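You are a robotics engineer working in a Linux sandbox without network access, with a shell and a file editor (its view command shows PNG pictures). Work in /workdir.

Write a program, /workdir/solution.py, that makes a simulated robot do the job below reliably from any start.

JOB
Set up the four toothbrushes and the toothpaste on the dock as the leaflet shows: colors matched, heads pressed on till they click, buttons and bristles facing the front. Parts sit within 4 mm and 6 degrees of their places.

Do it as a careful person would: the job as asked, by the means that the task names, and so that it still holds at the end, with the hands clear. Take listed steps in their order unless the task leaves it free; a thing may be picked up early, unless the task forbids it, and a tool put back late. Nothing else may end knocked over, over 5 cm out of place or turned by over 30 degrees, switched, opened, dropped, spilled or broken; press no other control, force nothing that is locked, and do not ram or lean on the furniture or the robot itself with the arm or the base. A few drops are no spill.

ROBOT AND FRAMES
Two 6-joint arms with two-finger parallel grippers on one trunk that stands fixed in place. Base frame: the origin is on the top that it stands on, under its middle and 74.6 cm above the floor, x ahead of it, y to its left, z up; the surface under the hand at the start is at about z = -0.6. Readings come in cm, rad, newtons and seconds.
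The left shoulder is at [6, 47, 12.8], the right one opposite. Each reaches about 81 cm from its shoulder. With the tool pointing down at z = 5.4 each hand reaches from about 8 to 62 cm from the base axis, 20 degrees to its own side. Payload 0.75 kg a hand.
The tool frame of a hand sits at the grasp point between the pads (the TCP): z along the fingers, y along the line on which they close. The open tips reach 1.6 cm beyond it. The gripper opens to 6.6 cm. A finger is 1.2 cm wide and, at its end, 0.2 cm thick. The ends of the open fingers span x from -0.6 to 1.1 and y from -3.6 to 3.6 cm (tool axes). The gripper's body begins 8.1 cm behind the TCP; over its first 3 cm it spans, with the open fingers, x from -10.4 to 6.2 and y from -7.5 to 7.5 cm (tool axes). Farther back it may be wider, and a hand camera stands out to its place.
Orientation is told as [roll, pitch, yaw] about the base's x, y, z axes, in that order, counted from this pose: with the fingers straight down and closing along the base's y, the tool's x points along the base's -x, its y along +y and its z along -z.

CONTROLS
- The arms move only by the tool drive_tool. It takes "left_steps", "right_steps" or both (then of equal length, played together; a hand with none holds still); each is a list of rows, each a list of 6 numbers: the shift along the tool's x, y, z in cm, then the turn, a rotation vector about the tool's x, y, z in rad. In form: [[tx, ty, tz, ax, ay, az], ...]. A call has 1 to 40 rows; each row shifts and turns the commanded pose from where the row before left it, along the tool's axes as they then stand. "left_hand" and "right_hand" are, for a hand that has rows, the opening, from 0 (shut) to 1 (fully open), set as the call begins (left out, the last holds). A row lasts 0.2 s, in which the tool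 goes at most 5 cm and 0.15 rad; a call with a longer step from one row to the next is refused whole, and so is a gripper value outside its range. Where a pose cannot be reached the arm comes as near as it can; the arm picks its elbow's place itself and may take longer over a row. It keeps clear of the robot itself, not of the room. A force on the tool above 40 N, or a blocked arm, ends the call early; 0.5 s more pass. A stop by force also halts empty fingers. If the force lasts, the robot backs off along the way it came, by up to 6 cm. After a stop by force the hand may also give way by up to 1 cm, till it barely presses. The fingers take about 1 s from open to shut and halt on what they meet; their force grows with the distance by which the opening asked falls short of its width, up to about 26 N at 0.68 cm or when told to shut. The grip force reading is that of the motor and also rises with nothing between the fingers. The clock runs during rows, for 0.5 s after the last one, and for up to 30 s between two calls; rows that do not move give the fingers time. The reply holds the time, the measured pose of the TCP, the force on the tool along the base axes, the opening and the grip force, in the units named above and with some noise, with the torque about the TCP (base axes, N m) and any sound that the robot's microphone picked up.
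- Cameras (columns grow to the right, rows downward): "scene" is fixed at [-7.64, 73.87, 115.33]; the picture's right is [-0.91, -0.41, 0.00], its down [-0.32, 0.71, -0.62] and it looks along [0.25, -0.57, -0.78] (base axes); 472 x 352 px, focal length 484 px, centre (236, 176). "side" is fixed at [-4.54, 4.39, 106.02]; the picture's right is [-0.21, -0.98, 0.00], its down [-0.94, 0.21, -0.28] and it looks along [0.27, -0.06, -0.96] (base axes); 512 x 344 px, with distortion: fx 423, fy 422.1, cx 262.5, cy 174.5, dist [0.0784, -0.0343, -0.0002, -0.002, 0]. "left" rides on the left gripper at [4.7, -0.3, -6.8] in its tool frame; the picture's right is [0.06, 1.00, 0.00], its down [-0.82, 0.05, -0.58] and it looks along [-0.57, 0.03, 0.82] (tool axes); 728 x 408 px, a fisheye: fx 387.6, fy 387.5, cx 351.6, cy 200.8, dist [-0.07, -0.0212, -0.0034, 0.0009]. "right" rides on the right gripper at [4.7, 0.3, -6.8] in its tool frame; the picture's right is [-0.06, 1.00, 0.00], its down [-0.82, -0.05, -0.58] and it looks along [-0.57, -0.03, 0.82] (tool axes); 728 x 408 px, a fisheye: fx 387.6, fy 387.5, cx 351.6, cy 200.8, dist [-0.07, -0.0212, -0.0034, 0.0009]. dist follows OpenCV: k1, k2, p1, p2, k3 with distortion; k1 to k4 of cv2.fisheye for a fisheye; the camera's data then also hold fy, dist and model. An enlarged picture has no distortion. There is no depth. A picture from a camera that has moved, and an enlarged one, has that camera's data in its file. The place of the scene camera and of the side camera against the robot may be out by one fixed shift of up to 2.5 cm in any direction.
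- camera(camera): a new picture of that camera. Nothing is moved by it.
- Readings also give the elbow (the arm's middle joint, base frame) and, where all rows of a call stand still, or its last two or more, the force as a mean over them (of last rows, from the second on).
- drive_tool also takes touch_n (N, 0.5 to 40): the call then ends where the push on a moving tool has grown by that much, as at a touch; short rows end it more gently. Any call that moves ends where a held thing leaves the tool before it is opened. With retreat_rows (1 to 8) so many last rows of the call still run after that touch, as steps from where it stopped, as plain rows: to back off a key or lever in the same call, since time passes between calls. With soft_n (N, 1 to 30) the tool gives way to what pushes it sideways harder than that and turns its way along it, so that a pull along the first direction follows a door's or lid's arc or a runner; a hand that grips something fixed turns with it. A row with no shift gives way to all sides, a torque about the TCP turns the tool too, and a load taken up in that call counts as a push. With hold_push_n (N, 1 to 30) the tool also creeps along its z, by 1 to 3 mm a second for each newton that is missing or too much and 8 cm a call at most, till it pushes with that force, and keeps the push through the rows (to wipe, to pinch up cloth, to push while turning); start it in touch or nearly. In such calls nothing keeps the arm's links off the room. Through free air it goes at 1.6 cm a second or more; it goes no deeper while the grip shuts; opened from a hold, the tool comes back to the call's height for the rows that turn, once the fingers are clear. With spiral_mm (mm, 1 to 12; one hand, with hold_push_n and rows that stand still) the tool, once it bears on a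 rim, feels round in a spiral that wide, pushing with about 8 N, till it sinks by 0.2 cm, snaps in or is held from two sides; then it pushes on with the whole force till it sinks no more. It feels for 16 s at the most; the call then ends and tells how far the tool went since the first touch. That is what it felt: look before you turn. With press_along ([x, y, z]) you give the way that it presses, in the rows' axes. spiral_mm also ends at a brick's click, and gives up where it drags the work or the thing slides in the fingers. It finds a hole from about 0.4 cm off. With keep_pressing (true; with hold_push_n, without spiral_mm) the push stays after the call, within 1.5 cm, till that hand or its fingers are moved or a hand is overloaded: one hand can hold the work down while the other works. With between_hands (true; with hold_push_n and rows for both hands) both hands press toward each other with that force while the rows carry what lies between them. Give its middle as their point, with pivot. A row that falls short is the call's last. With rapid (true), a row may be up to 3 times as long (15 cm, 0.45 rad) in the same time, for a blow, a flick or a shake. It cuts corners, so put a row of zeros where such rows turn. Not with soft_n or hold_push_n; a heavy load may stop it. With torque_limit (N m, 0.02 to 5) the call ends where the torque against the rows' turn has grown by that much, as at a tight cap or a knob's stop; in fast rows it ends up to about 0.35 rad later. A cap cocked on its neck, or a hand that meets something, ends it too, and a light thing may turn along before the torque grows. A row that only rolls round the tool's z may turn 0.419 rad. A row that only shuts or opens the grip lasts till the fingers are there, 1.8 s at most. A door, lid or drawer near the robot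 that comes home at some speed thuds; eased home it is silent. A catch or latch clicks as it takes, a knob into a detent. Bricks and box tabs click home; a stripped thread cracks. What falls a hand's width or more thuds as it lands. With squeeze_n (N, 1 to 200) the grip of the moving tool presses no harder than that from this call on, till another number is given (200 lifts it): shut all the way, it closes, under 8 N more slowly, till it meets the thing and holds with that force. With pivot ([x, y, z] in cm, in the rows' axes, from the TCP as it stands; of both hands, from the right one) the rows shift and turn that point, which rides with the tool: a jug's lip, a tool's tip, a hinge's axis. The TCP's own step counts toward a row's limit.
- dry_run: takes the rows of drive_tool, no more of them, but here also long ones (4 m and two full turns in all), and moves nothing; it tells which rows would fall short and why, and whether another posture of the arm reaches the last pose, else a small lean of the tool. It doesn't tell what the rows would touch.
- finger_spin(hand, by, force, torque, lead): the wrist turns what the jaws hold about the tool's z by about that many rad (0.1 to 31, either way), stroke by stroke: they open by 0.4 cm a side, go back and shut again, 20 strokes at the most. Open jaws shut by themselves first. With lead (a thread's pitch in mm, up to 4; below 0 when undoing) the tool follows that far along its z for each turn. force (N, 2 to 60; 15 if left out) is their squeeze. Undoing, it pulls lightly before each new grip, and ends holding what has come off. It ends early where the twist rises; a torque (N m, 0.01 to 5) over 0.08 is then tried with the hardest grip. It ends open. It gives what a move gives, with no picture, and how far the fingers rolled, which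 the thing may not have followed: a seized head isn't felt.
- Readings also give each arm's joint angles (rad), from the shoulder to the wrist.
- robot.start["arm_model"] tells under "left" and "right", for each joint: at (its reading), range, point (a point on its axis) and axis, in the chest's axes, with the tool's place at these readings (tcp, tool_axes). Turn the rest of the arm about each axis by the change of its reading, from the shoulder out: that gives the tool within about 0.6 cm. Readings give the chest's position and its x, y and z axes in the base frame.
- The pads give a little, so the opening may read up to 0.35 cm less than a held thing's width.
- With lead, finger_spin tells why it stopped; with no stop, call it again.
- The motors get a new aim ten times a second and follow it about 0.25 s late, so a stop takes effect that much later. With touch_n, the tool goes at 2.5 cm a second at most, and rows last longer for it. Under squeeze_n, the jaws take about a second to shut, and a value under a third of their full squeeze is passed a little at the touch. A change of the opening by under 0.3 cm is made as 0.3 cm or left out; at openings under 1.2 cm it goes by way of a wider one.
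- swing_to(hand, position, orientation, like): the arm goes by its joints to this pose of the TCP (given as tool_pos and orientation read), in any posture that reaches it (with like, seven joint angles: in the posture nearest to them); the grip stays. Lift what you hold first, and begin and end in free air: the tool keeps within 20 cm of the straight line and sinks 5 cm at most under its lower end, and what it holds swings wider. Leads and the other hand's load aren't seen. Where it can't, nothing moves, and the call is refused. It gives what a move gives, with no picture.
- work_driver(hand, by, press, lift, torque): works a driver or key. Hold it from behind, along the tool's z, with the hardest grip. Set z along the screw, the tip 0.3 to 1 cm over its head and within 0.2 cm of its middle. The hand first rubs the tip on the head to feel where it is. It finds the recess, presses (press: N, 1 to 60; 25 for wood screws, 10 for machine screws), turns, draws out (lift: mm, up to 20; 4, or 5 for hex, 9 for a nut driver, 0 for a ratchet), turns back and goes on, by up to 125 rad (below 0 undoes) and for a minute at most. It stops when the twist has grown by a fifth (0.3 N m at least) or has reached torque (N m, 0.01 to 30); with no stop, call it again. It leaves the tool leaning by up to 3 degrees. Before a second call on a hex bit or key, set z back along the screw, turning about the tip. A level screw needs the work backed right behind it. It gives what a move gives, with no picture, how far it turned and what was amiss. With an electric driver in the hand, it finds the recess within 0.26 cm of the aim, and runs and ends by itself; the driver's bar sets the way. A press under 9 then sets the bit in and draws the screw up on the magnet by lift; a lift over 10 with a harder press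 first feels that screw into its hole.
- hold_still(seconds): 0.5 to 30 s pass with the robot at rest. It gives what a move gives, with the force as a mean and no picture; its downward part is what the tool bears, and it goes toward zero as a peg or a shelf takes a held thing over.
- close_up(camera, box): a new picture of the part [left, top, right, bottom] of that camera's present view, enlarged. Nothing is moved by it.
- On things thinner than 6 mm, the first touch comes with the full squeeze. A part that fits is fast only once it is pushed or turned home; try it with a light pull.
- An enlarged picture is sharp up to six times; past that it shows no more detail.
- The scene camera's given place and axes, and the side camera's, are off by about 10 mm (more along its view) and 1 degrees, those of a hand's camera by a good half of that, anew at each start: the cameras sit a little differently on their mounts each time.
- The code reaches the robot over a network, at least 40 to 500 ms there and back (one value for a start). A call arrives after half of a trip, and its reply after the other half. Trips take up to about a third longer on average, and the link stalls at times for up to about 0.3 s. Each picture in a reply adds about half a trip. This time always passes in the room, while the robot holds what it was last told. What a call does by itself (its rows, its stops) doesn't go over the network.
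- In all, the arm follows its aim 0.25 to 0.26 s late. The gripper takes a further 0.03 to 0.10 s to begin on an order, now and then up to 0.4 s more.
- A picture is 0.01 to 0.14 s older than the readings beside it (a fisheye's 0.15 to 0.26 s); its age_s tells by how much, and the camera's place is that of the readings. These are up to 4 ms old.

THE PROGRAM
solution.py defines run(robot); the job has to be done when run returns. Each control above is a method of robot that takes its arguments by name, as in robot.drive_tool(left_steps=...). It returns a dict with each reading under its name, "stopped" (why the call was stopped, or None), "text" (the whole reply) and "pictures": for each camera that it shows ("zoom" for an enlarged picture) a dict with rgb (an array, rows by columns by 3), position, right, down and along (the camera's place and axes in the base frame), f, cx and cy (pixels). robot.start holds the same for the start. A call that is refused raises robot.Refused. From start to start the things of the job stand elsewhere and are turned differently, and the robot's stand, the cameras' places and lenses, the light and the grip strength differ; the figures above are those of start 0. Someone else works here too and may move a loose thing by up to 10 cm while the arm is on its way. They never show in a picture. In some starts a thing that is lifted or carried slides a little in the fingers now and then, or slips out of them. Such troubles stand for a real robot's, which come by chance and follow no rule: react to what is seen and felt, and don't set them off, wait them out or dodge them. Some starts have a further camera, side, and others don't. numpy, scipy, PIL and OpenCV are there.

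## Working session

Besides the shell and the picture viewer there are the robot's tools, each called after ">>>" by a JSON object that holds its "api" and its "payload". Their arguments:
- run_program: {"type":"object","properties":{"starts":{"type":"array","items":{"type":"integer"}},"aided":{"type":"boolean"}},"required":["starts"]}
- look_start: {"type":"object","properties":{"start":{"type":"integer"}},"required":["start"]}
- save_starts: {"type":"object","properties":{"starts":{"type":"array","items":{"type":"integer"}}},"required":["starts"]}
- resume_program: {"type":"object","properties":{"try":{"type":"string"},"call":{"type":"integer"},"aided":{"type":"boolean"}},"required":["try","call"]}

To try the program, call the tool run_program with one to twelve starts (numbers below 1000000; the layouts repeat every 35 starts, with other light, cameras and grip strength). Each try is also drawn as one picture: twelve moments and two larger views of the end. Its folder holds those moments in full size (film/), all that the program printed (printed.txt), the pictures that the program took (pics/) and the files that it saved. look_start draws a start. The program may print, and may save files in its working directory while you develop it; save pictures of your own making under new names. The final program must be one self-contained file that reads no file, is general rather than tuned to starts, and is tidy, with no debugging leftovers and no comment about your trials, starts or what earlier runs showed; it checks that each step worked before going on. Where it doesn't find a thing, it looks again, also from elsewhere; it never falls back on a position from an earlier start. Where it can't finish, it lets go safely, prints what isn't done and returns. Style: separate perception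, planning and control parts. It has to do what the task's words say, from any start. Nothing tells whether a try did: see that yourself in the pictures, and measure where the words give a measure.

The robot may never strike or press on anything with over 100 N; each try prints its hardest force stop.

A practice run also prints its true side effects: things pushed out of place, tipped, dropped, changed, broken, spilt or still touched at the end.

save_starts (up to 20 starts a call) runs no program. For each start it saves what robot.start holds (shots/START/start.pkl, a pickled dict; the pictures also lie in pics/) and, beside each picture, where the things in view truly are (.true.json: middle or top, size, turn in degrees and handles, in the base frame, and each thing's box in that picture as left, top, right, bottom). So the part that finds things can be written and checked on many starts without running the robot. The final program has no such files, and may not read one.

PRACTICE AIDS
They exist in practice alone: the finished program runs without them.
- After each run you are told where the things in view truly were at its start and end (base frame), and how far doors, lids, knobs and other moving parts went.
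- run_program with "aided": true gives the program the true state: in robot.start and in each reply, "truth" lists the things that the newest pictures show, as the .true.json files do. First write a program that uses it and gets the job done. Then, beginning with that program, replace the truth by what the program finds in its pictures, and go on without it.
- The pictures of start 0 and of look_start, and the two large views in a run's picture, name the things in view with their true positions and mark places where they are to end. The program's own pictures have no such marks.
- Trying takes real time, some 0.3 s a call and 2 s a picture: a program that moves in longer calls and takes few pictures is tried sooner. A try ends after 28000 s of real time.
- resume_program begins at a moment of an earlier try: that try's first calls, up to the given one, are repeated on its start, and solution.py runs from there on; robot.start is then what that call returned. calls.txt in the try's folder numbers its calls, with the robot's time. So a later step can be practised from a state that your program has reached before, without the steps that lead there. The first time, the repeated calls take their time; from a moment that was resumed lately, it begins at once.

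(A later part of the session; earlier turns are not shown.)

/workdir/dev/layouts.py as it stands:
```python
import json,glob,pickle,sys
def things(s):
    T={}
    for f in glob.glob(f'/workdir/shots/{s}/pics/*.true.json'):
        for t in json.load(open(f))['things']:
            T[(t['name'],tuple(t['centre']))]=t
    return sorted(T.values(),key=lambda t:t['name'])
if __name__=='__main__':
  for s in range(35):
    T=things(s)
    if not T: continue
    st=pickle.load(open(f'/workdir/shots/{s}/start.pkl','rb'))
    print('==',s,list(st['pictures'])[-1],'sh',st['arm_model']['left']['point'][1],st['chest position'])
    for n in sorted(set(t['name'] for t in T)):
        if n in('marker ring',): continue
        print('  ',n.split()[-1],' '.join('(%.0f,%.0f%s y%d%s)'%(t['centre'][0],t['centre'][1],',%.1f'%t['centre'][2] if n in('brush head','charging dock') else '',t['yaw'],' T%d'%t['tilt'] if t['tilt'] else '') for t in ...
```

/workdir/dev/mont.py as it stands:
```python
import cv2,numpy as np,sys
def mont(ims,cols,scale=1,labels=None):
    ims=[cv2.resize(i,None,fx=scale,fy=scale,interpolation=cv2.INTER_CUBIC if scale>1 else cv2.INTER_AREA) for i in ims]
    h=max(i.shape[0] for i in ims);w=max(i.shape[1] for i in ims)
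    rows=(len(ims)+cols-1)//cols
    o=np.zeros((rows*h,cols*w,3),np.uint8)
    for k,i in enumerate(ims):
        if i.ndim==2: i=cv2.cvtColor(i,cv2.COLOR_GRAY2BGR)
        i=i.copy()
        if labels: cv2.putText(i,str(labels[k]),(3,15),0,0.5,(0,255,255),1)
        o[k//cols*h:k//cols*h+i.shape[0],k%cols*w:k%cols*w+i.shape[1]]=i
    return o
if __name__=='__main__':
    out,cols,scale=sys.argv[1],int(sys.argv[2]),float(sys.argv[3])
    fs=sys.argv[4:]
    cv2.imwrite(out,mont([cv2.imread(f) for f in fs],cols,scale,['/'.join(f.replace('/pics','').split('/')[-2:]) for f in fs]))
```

```bash
cd /workdir; cat > solution.py <<'E'
import numpy as np
def run(robot):
    print(robot.start.keys(), robot.start.get('truth'))
    print([a for a in dir(robot) if not a.startswith('_')])
    for box in ([150,5,330,125],[155,15,240,72],[235,15,320,72],[155,60,240,117],[235,60,320,117],[280,130,410,215],[305,145,390,202],[190,130,290,235]):
        r=robot.close_up(camera='side',box=box)
        print(r['text'], {k:(v if k!='rgb' else v.shape) for k,v in r['pictures']['zoom'].items()})
        print(r.get('truth'))
E
```

```text
(no output)
```

>>> {"api": "run_program", "payload": {"starts": [5], "aided": true}}

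```text
start 5: the program ran to its end; ended at 3 s after 8 calls; force stops 0; side effects: none; picture: runs/003_start5/film.png
truly, at the start (base frame, cm): charging dock middle [29.6, 5.6, 1.8], turned 13.0 degrees; toothbrush handle middle [24.4, 33.6, 7.2], turned -76.0 degrees; marker ring middle [28.6, -33.5, 1.5], turned -99.0 degrees; head cover middle [39.6, -43.7, 1.0], turned -122.0 degrees; toothbrush handle middle [23.0, 21.2, 7.2], turned -66.0 degrees; marker ring middle [30.3, -22.7, 1.5], turned -99.0 degrees; head cover middle [15.9, -29.8, 3.9], turned -129.0 degrees; toothbrush handle middle [50.6, 27.8, 7.2], turned -129.0 degrees; marker ring middle [27.7, -38.9, 1.5], turned -99.0 degrees; head cover middle [36.7, -13.0, 3.9], turned -125.0 degrees; toothbrush handle middle [47.0, 19.0, 7.2], turned -120.0 degrees; marker ring middle [29.5, -28.1, 1.5], turned -99.0 degrees; head cover middle [47.5, -31.9, 3.9], turned -95.0 degrees; toothpaste dispenser middle [30.3, 22.8, 6.8], turned -7.0 degrees; brush head middle [24.1, -23.0, 1.3], turned 152.0 degrees; brush head middle [22.4, -42.5, 0.9], turned -110.0 degrees
truly, at the end (base frame, cm): charging dock middle [29.6, 5.6, 1.8], turned 13.0 degrees; toothbrush handle middle [24.4, 33.6, 7.2], turned -76.0 degrees; marker ring middle [28.6, -33.5, 1.5], turned -99.0 degrees; head cover middle [39.6, -43.7, 1.0], turned -122.0 degrees; toothbrush handle middle [23.0, 21.2, 7.2], turned -66.0 degrees; marker ring middle [30.3, -22.7, 1.5], turned -99.0 degrees; head cover middle [15.9, -29.8, 3.9], turned -129.0 degrees; toothbrush handle middle [50.6, 27.8, 7.2], turned -129.0 degrees; marker ring middle [27.7, -38.9, 1.5], turned -99.0 degrees; head cover middle [36.7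, -13.0, 3.9], turned -125.0 degrees; toothbrush handle middle [47.0, 19.0, 7.2], turned -120.0 degrees; marker ring middle [29.5, -28.1, 1.5], turned -99.0 degrees; head cover middle [47.5, -31.9, 3.9], turned -95.0 degrees; toothpaste dispenser middle [30.3, 22.8, 6.8], turned -7.0 degrees; brush head middle [24.1, -23.0, 1.3], turned 152.0 degrees; brush head middle [22.4, -42.5, 0.9], turned -110.0 degrees
110.0, 'tilt': 100, 'foot_top_z': [-0.9, 2.7]}]
3.29 times; it has an f, cx and cy of its own {'position': array([ -5.17,  -4.28, 136.32]), 'right': array([-0.072 , -0.9974,  0.    ]), 'down': array([-0.9665,  0.0698, -0.2469]), 'along': array([ 0.2463, -0.0178, -0.969 ]), 'f': 1503.1, 'cx': 329.5, 'cy': 146.4, 'age_s': 0.022, 'rgb': (346, 512, 3)}
[{'name': 'charging dock', 'centre': [29.6, 5.6, 1.8], 'size': [32.0, 9.0, 4.2], 'yaw': 13.0, 'tilt': 0, 'foot_top_z': [-0.3, 3.9]}, {'name': 'toothbrush handle', 'centre': [24.4, 33.6, 7.2], 'size': [2.9, 2.9, 15.0], 'yaw': -76.0, 'tilt': 0, 'foot_top_z': [-0.3, 14.7]}, {'name': 'marker ring', 'centre': [28.6, -33.5, 1.5], 'size': [2.6, 2.6, 0.7], 'yaw': -99.0, 'tilt': 0, 'foot_top_z': [1.1, 1.8]}, {'name': 'head cover', 'centre': [39.6, -43.7, 1.0], 'size': [2.6, 2.6, 8.4], 'yaw': -122.0, 'tilt': 90, 'foot_top_z': [-0.8, 2.8]}, {'name': 'toothbrush handle', 'centre': [23.0, 21.2, 7.2], 'size': [2.9, 2.9, 15.0], 'yaw': -66.0, 'tilt': 0, 'foot_top_z': [-0.3, 14.7]}, {'name': 'marker ring', 'centre': [30.3, -22.7, 1.5], 'size': [2.6, 2.6, 0.7], 'yaw': -99.0, 'tilt': 0, 'foot_top_z': [1.1, 1.8]}, {'name': 'head cover', 'centre': [15.9, -29.8, 3.9], 'size': [2.6, 2.6, 8.4], 'yaw': -129.0, 'tilt': 0, 'foot_top_z': [-0.3, 8.1]}, {'name': 'toothbrush handle', 'centre': [50.6, 27.8, 7.2], 'size': [2.9, 2.9, 15.0], 'yaw': -129.0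, 'tilt': 0, 'foot_top_z': [-0.3, 14.7]}, {'name': 'marker ring', 'centre': [27.7, -38.9, 1.5], 'size': [2.6, 2.6, 0.7], 'yaw': -99.0, 'tilt': 0, 'foot_top_z': [1.1, 1.8]}, {'name': 'head cover', 'centre': [36.7, -13.0, 3.9], 'size': [2.6, 2.6, 8.4], 'yaw': -125.0, 'tilt': 0, 'foot_top_z': [-0.3, 8.1]}, {'name': 'toothbrush handle', 'centre': [47.0, 19.0, 7.2], 'size': [2.9, 2.9, 15.0], 'yaw': -120.0, 'tilt': 0, 'foot_top_z': [-0.3, 14.7]}, {'name': 'marker ring', 'centre': [29.5, -28.1, 1.5], 'size': [2.6, 2.6, 0.7], 'yaw': -99.0, 'tilt': 0, 'foot_top_z': [1.1, 1.8]}, {'name': 'head cover', 'centre': [47.5, -31.9, 3.9], 'size': [2.6, 2.6, 8.4], 'yaw': -95.0, 'tilt': 0, 'foot_top_z': [-0.3, 8.1]}, {'name': 'toothpaste dispenser', 'centre': [30.3, 22.8, 6.8], 'size': [3.6, 3.6, 14.2], 'yaw': -7.0, 'tilt': 0, 'foot_top_z': [-0.3, 13.9]}, {'name': 'brush head', 'centre': [24.1, -23.0, 1.3], 'size': [2.0, 2.0, 7.6], 'yaw': 152.0, 'tilt': 94, 'foot_top_z': [0.0, 2.7]}, {'name': 'brush head', 'centre': [22.4, -42.5, 0.9], 'size': [2.0, 2.0, 7.6], 'yaw': -110.0, 'tilt': 100, 'foot_top_z': [-0.9, 2.7]}]
```

```bash
cd /workdir; ls -R runs/003_start5 | head -50; head -c 6000 runs/003_start5/printed.txt | grep -v "^\[{" | cut -c1-700; cat runs/003_start5/calls.txt; python3 dev/mont.py view/a.png 2 2 runs/003_start5/pics/00[2-5]*.png;  python3 dev/mont.py view/b.png 2 2 runs/003_start5/pics/00[1678]*.png
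```

```text
runs/003_start5:
calls.txt
film
film.png
pics
printed.txt
solution.py

runs/003_start5/film:
00_0s.png
01_0s.png
02_0s.png
03_0s.png
04_0s.png
05_0s.png
06_3s.png
07_3s.png
08_3s.png
09_3s.png
10_3s.png
11_3s.png

runs/003_start5/pics:
000_left.json
000_left.png
000_right.json
000_right.png
000_scene.json
000_scene.png
000_side.json
000_side.png
001_zoom.json
001_zoom.png
002_zoom.json
002_zoom.png
003_zoom.json
003_zoom.png
004_zoom.json
004_zoom.png
005_zoom.json
005_zoom.png
006_zoom.json
006_zoom.png
007_zoom.json
007_zoom.png
008_zoom.json
008_zoom.png
dict_keys(['stopped', 'text', 'time_s', 'left_tool_pos', 'left_orientation', 'left_force', 'left_wrist_torque', 'left_width', 'left_grasp_force', 'left_joint angles', 'left_elbow', 'right_tool_pos', 'right_orientation', 'right_force', 'right_wrist_torque', 'right_width', 'right_grasp_force', 'right_joint angles', 'right_elbow', 'chest position', 'chest axes', 'truth', 'pictures', 'arm_model']) [{'name': 'charging dock', 'centre': [29.6, 5.6, 1.8], 'size': [32.0, 9.0, 4.2], 'yaw': 13.0, 'tilt': 0, 'foot_top_z': [-0.3, 3.9]}, {'name': 'toothbrush handle', 'centre': [24.4, 33.6, 7.2], 'size': [2.9, 2.9, 15.0], 'yaw': -76.0, 'tilt': 0, 'foot_top_z': [-0.3, 14.7]}, {'name': 'marker ring', 'centre
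['Refused', 'start']
2.86 times; it has an f, cx and cy of its own {'position': array([ -5.17,  -4.28, 136.32]), 'right': array([-0.072 , -0.9974,  0.    ]), 'down': array([-0.9665,  0.0698, -0.2469]), 'along': array([ 0.2463, -0.0178, -0.969 ]), 'f': 1307.2, 'cx': 319.3, 'cy': 483.4, 'age_s': 0.034, 'rgb': (346, 512, 3)}
6.07 times; it has an f, cx and cy of its own {'position': array([ -5.17,  -4.28, 136.32]), 'right': array([-0.072 , -0.9974,  0.    ]), 'down': array([-0.9665,  0.0698, -0.2469]), 'along': array([ 0.2463, -0.0178, -0.969 ]), 'f': 2777.2, 'cx': 646.7, 'cy': 962.9, 'age_s': 0.022, 'rgb': (346, 512, 3)}
1 0.2 s close_up
2 0.5 s close_up
3 0.8 s close_up
4 1.1 s close_up
5 1.5 s close_up
6 1.8 s close_up
7 2.1 s close_up
8 2.4 s close_up
```

View /workdir/view/a.png

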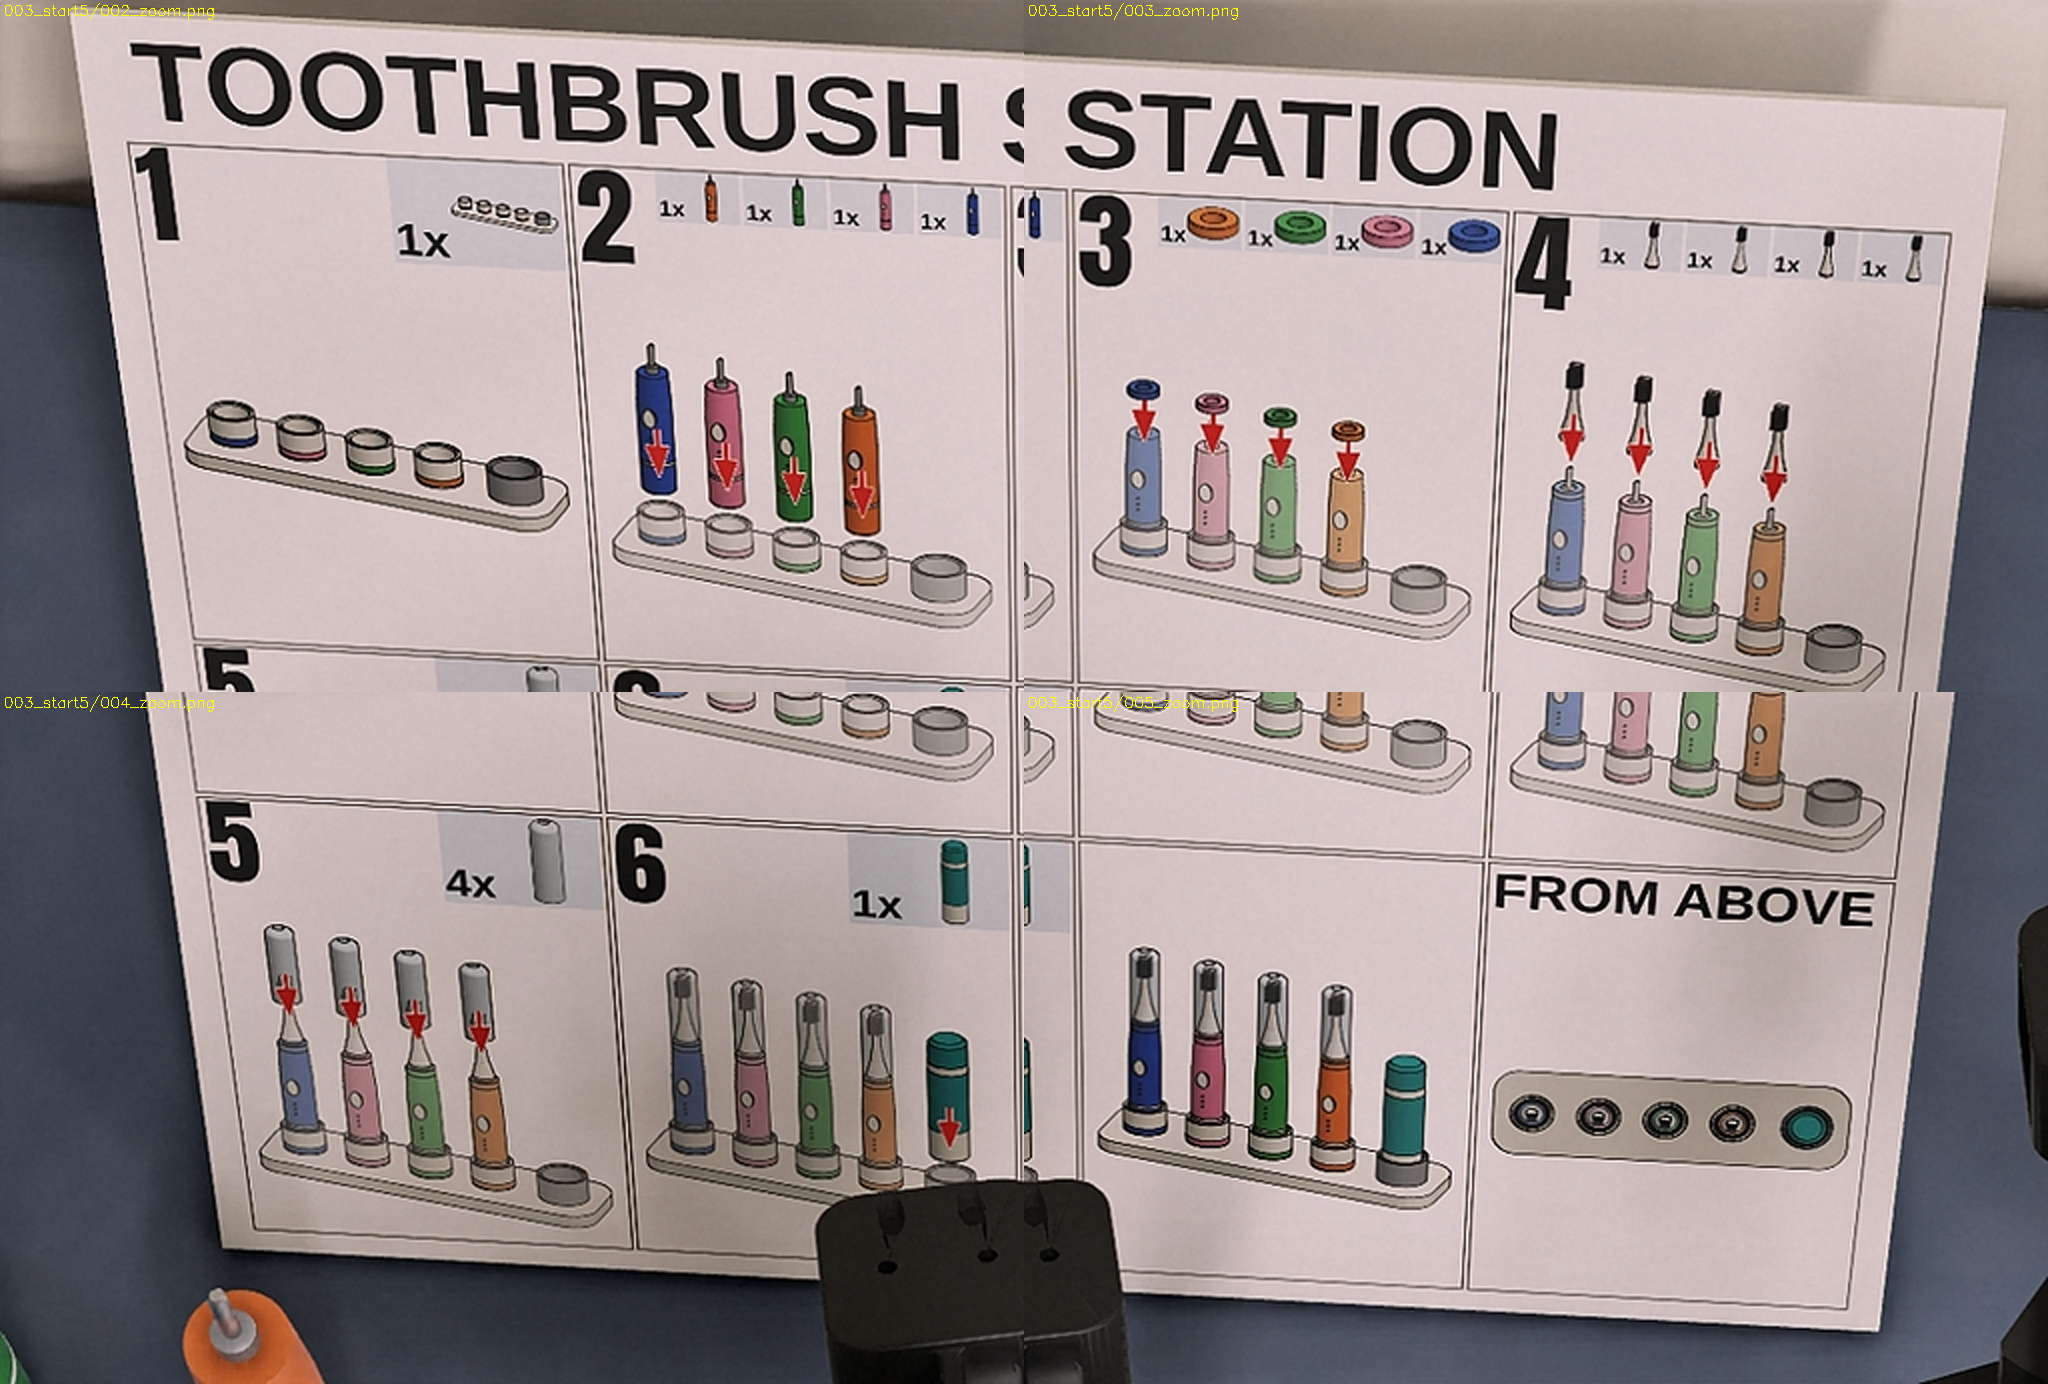

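View /workdir/view/b.png

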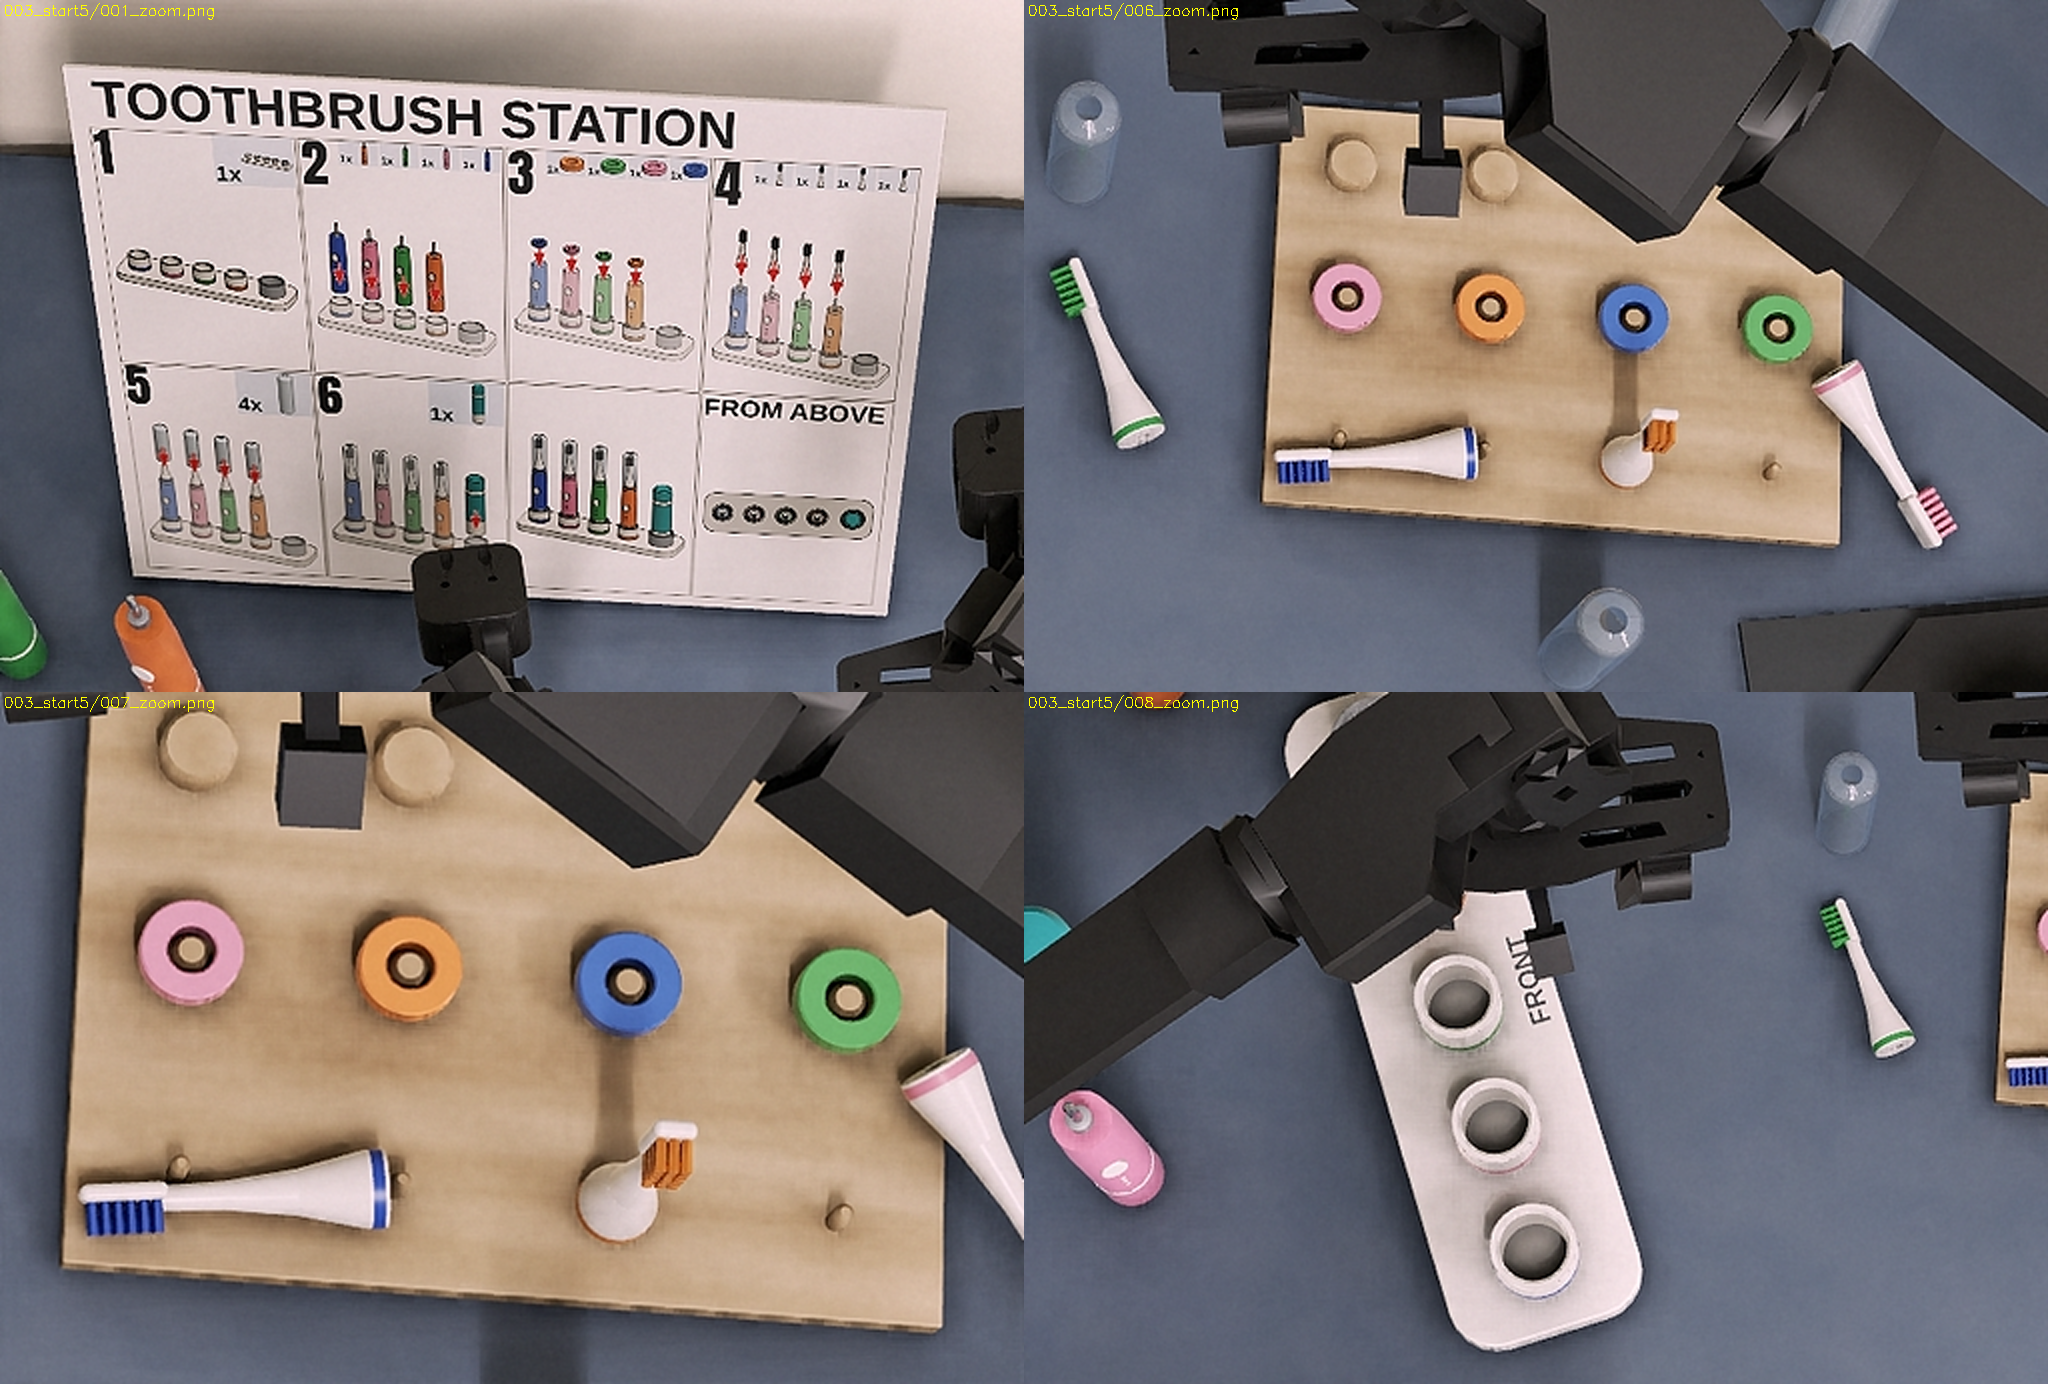

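```bash
cd /workdir
cat > solution.py <<'E'
import numpy as np, time, os, sys
def run(robot):
    print(os.getcwd(), os.listdir('.'), os.cpu_count(), sys.version)
    def show(tag,r):
        print(tag, r['time_s'], r['right_tool_pos'], r['right_orientation'], r['right_force'], r['right_joint angles'], r['right_width'], list(r['pictures']), r['stopped'], '%.2f'%(time.time()-t0))
    t0=time.time()
    r=robot.drive_tool(right_steps=[[0,0,0,0,0,0]]);show('0',r); print(r['text'])
    r=robot.drive_tool(right_steps=[[2,0,0,0,0,0]]*4);show('x-8',r)
    r=robot.hold_still(seconds=1);show('hold',r)
    r=robot.drive_tool(right_steps=[[0,0,0,0,0,0]]);show('0',r)
    for ax in range(3):
        for sg in (1,-1):
            for i in range(10):
                row=[0]*6; row[ax]=0.1*sg
                r=robot.drive_tool(right_steps=[row]);show('ax%d %+d'%(ax,sg),r)
    r=robot.swing_to(hand='right',position=[30,-25,25],orientation=[0,-0.5,0.6]);show('swing',r);print(r['text'])
    r=robot.hold_still(seconds=3);show('hold',r)
    r=robot.dry_run(right_steps=[[0,0,60,0,0,0]]);print(r)
    r=robot.camera(camera='right');print({k:v for k,v in r.items() if k!='pictures'}, time.time()-t0)
    r=robot.close_up(camera='right',box=[250,100,450,212]);print({k:v for k,v in r.items() if k!='pictures'}, {k:(v if k!='rgb' else v.shape) for k,v in r['pictures']['zoom'].items()},time.time()-t0)
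    r=robot.close_up(camera='right',box=[0,0,200,200]);print({k:v for k,v in r.items() if k!='pictures'}, {k:(v if k!='rgb' else v.shape) for k,v in r['pictures']['zoom'].items()},time.time()-t0)
    r=robot.close_up(camera='right',box=[0,0,728,408]);print({k:v for k,v in r.items() if k!='pictures'}, {k:(v if k!='rgb' else v.shape) for k,v in r['pictures']['zoom'].items()},time.time()-t0)
E
```

```text
(no output)
```

>>> {"api": "run_program", "payload": {"starts": [5]}}

```text
start 5: the program ran to its end; ended at 68 s after 71 calls; force stops 0; side effects: none; picture: runs/004_start5/film.png
truly, at the start (base frame, cm): charging dock middle [29.6, 5.6, 1.8], turned 13.0 degrees; toothbrush handle middle [24.4, 33.6, 7.2], turned -76.0 degrees; marker ring middle [28.6, -33.5, 1.5], turned -99.0 degrees; head cover middle [39.6, -43.7, 1.0], turned -122.0 degrees; toothbrush handle middle [23.0, 21.2, 7.2], turned -66.0 degrees; marker ring middle [30.3, -22.7, 1.5], turned -99.0 degrees; head cover middle [15.9, -29.8, 3.9], turned -129.0 degrees; toothbrush handle middle [50.6, 27.8, 7.2], turned -129.0 degrees; marker ring middle [27.7, -38.9, 1.5], turned -99.0 degrees; head cover middle [36.7, -13.0, 3.9], turned -125.0 degrees; toothbrush handle middle [47.0, 19.0, 7.2], turned -120.0 degrees; marker ring middle [29.5, -28.1, 1.5], turned -99.0 degrees; head cover middle [47.5, -31.9, 3.9], turned -95.0 degrees; toothpaste dispenser middle [30.3, 22.8, 6.8], turned -7.0 degrees; brush head middle [24.1, -23.0, 1.3], turned 152.0 degrees; brush head middle [22.4, -42.5, 0.9], turned -110.0 degrees
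truly, at the end (base frame, cm): charging dock middle [29.6, 5.6, 1.8], turned 13.0 degrees; toothbrush handle middle [24.4, 33.6, 7.2], turned -76.0 degrees; marker ring middle [28.6, -33.5, 1.5], turned -99.0 degrees; head cover middle [39.6, -43.7, 1.0], turned -122.0 degrees; toothbrush handle middle [23.0, 21.2, 7.2], turned -66.0 degrees; marker ring middle [30.3, -22.7, 1.5], turned -99.0 degrees; head cover middle [15.9, -29.8, 3.9], turned -129.0 degrees; toothbrush handle middle [50.6, 27.8, 7.2], turned -129.0 degrees; marker ring middle [27.7, -38.9, 1.5], turned -99.0 degrees; head cover middle [36.7, -13.0, 3.9], turned -125.0 degrees; toothbrush handle middle [47.0, 19.0, 7.2], turned -120.0 degrees; marker ring middle [29.5, -28.1, 1.5], turned -99.0 degrees; head cover middle [47.5, -31.9, 3.9], turned -95.0 degrees; toothpaste dispenser middle [30.3, 22.8, 6.8], turned -7.0 degrees; brush head middle [24.1, -23.0, 1.3], turned 152.0 degrees; brush head middle [22.4, -42.5, 0.9], turned -110.0 degrees
93, 0.23] 6.6 [] None 33.47
time_s: 62.9
left_tool_pos: [28.75, 0.96, 20.92]
left_orientation: [0.014, 0.007, -0.007]
left_force: [4.5, -12.1, 5.8]
left_wrist_torque: [0.25, 0.05, 0.02]
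left_width: 6.6
left_grasp_force: 0.1
left_joint angles: [1.112, 0.637, 0.0, 0.681, 0.0, 1.84, 1.103]
left_elbow: [16.01, 26.69, 33.4]
right_tool_pos: [29.99, -24.85, 24.37]
right_orientation: [-0.002, -0.471, 0.599]
right_force: [5.1, 6.6, 4.3]
right_wrist_torque: [-0.08, 0.28, -0.04]
right_width: 6.6
right_grasp_force: 0.1
right_joint angles: [0.803, -0.403, 0.0, 1.993, -0.105, 1.093, 0.23]
right_elbow: [1.6, -51.5, 42.69]
chest position: [-0.01, -0.0, 12.78]
chest axes: [[1.0, 0.0, 0.0], [0.0, 1.0, 0.0], [0.0, 0.0, 1.0]]
hold 66.6 [29.99, -24.85, 24.36] [-0.002, -0.471, 0.599] [5.5, 7.2, 4.9] [0.803, -0.403, 0.0, 1.993, -0.105, 1.091, 0.23] 6.6 [] None 35.16
{'stopped': None, 'text': 'right hand would fall short: row 1 (row 1: joint 2 at its end (1 is at the shoulder); short by 5.1 cm and 0.0 rad; no clear posture reaches the last pose from here)', 'right hand would fall short': 'row 1 (row 1: joint 2 at its end (1 is at the shoulder); short by 5.1 cm and 0.0 rad; no clear posture reaches the last pose from here)', 'pictures': {}}
{'stopped': None, 'text': 'taken', 'taken': ''} 36.27445125579834
{'stopped': None, 'text': '3.44 times; it has an f, cx and cy of its own', '3.44 times; it has an f, cx and cy of its own': ''} {'position': array([ 23.7 , -28.77,  28.41]), 'right': array([-0.5178,  0.8551,  0.025 ]), 'down': array([0.4111, 0.223 , 0.8839]), 'along': array([ 0.7503,  0.4681, -0.467 ]), 'f': 1332.3, 'cx': 370.1, 'cy': 527.6, 'age_s': 0.188, 'rgb': (728, 728, 3)} 37.01168394088745
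{'stopped': None, 'text': '0.88 times; it has an f, cx and cy of its own', '0.88 times; it has an f, cx and cy of its own': ''} {'position': array([ 23.7 , -28.77,  28.41]), 'right': array([-0.5178,  0.8551,  0.025 ]), 'down': array([0.4111, 0.223 , 0.8839]), 'along': array([ 0.7503,  0.4681, -0.467 ]), 'f': 339.8, 'cx': 728.6, 'cy': 728.6, 'age_s': 0.196, 'rgb': (728, 728, 3)} 37.72251272201538
{'stopped': None, 'text': '0.44 times; it has an f, cx and cy of its own', '0.44 times; it has an f, cx and cy of its own': ''} {'position': array([ 23.7 , -28.77,  28.41]), 'right': array([-0.5178,  0.8551,  0.025 ]), 'down': array([0.4111, 0.223 , 0.8839]), 'along': array([ 0.7503,  0.4681, -0.467 ]), 'f': 169.7, 'cx': 363.9, 'cy': 363.9, 'age_s': 0.181, 'rgb': (728, 728, 3)} 38.45968532562256
```

>>> {"api": "save_starts", "payload": {"starts": [38,60,73,95,1001,1002,1003,1004,1005,1006,50007,50008,50009,50010,900011,900012,900013,900014,900015,900016]}}

```text
start 38: the simulator could not run this start; take another
shots/60: start.pkl, pics/000_scene.true.json, pics/000_right.true.json, pics/000_left.true.json, pics/000_side.true.json
start 73: the simulator could not run this start; take another
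start 95: the simulator could not run this start; take another
shots/1001: start.pkl, pics/000_scene.true.json, pics/000_right.true.json, pics/000_left.true.json, pics/000_side.true.json
shots/1002: start.pkl, pics/000_scene.true.json, pics/000_right.true.json, pics/000_left.true.json, pics/000_side.true.json
shots/1003: start.pkl, pics/000_scene.true.json, pics/000_right.true.json, pics/000_left.true.json, pics/000_side.true.json
shots/1004: start.pkl, pics/000_scene.true.json, pics/000_right.true.json, pics/000_left.true.json, pics/000_side.true.json
shots/1005: start.pkl, pics/000_scene.true.json, pics/000_right.true.json, pics/000_left.true.json, pics/000_side.true.json
shots/1006: start.pkl, pics/000_scene.true.json, pics/000_right.true.json, pics/000_left.true.json, pics/000_side.true.json
shots/50007: start.pkl, pics/000_scene.true.json, pics/000_right.true.json, pics/000_left.true.json, pics/000_side.true.json
shots/50008: start.pkl, pics/000_scene.true.json, pics/000_right.true.json, pics/000_left.true.json, pics/000_side.true.json
shots/50009: start.pkl, pics/000_scene.true.json, pics/000_right.true.json, pics/000_left.true.json, pics/000_side.true.json
shots/50010: start.pkl, pics/000_scene.true.json, pics/000_right.true.json, pics/000_left.true.json, pics/000_side.true.json
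shots/900011: start.pkl, pics/000_scene.true.json, pics/000_right.true.json, pics/000_left.true.json, pics/000_side.true.json
shots/900012: start.pkl, pics/000_scene.true.json, pics/000_right.true.json, pics/000_left.true.json, pics/000_side.true.json
shots/900013: start.pkl, pics/000_scene.true.json, pics/000_right.true.json, pics/000_left.true.json, pics/000_side.true.json
shots/900014: start.pkl, pics/000_scene.true.json, pics/000_right.true.json, pics/000_left.true.json, pics/000_side.true.json
shots/900015: start.pkl, pics/000_scene.true.json, pics/000_right.true.json, pics/000_left.true.json, pics/000_side.true.json
start 900016: the simulator could not run this start; take another
```

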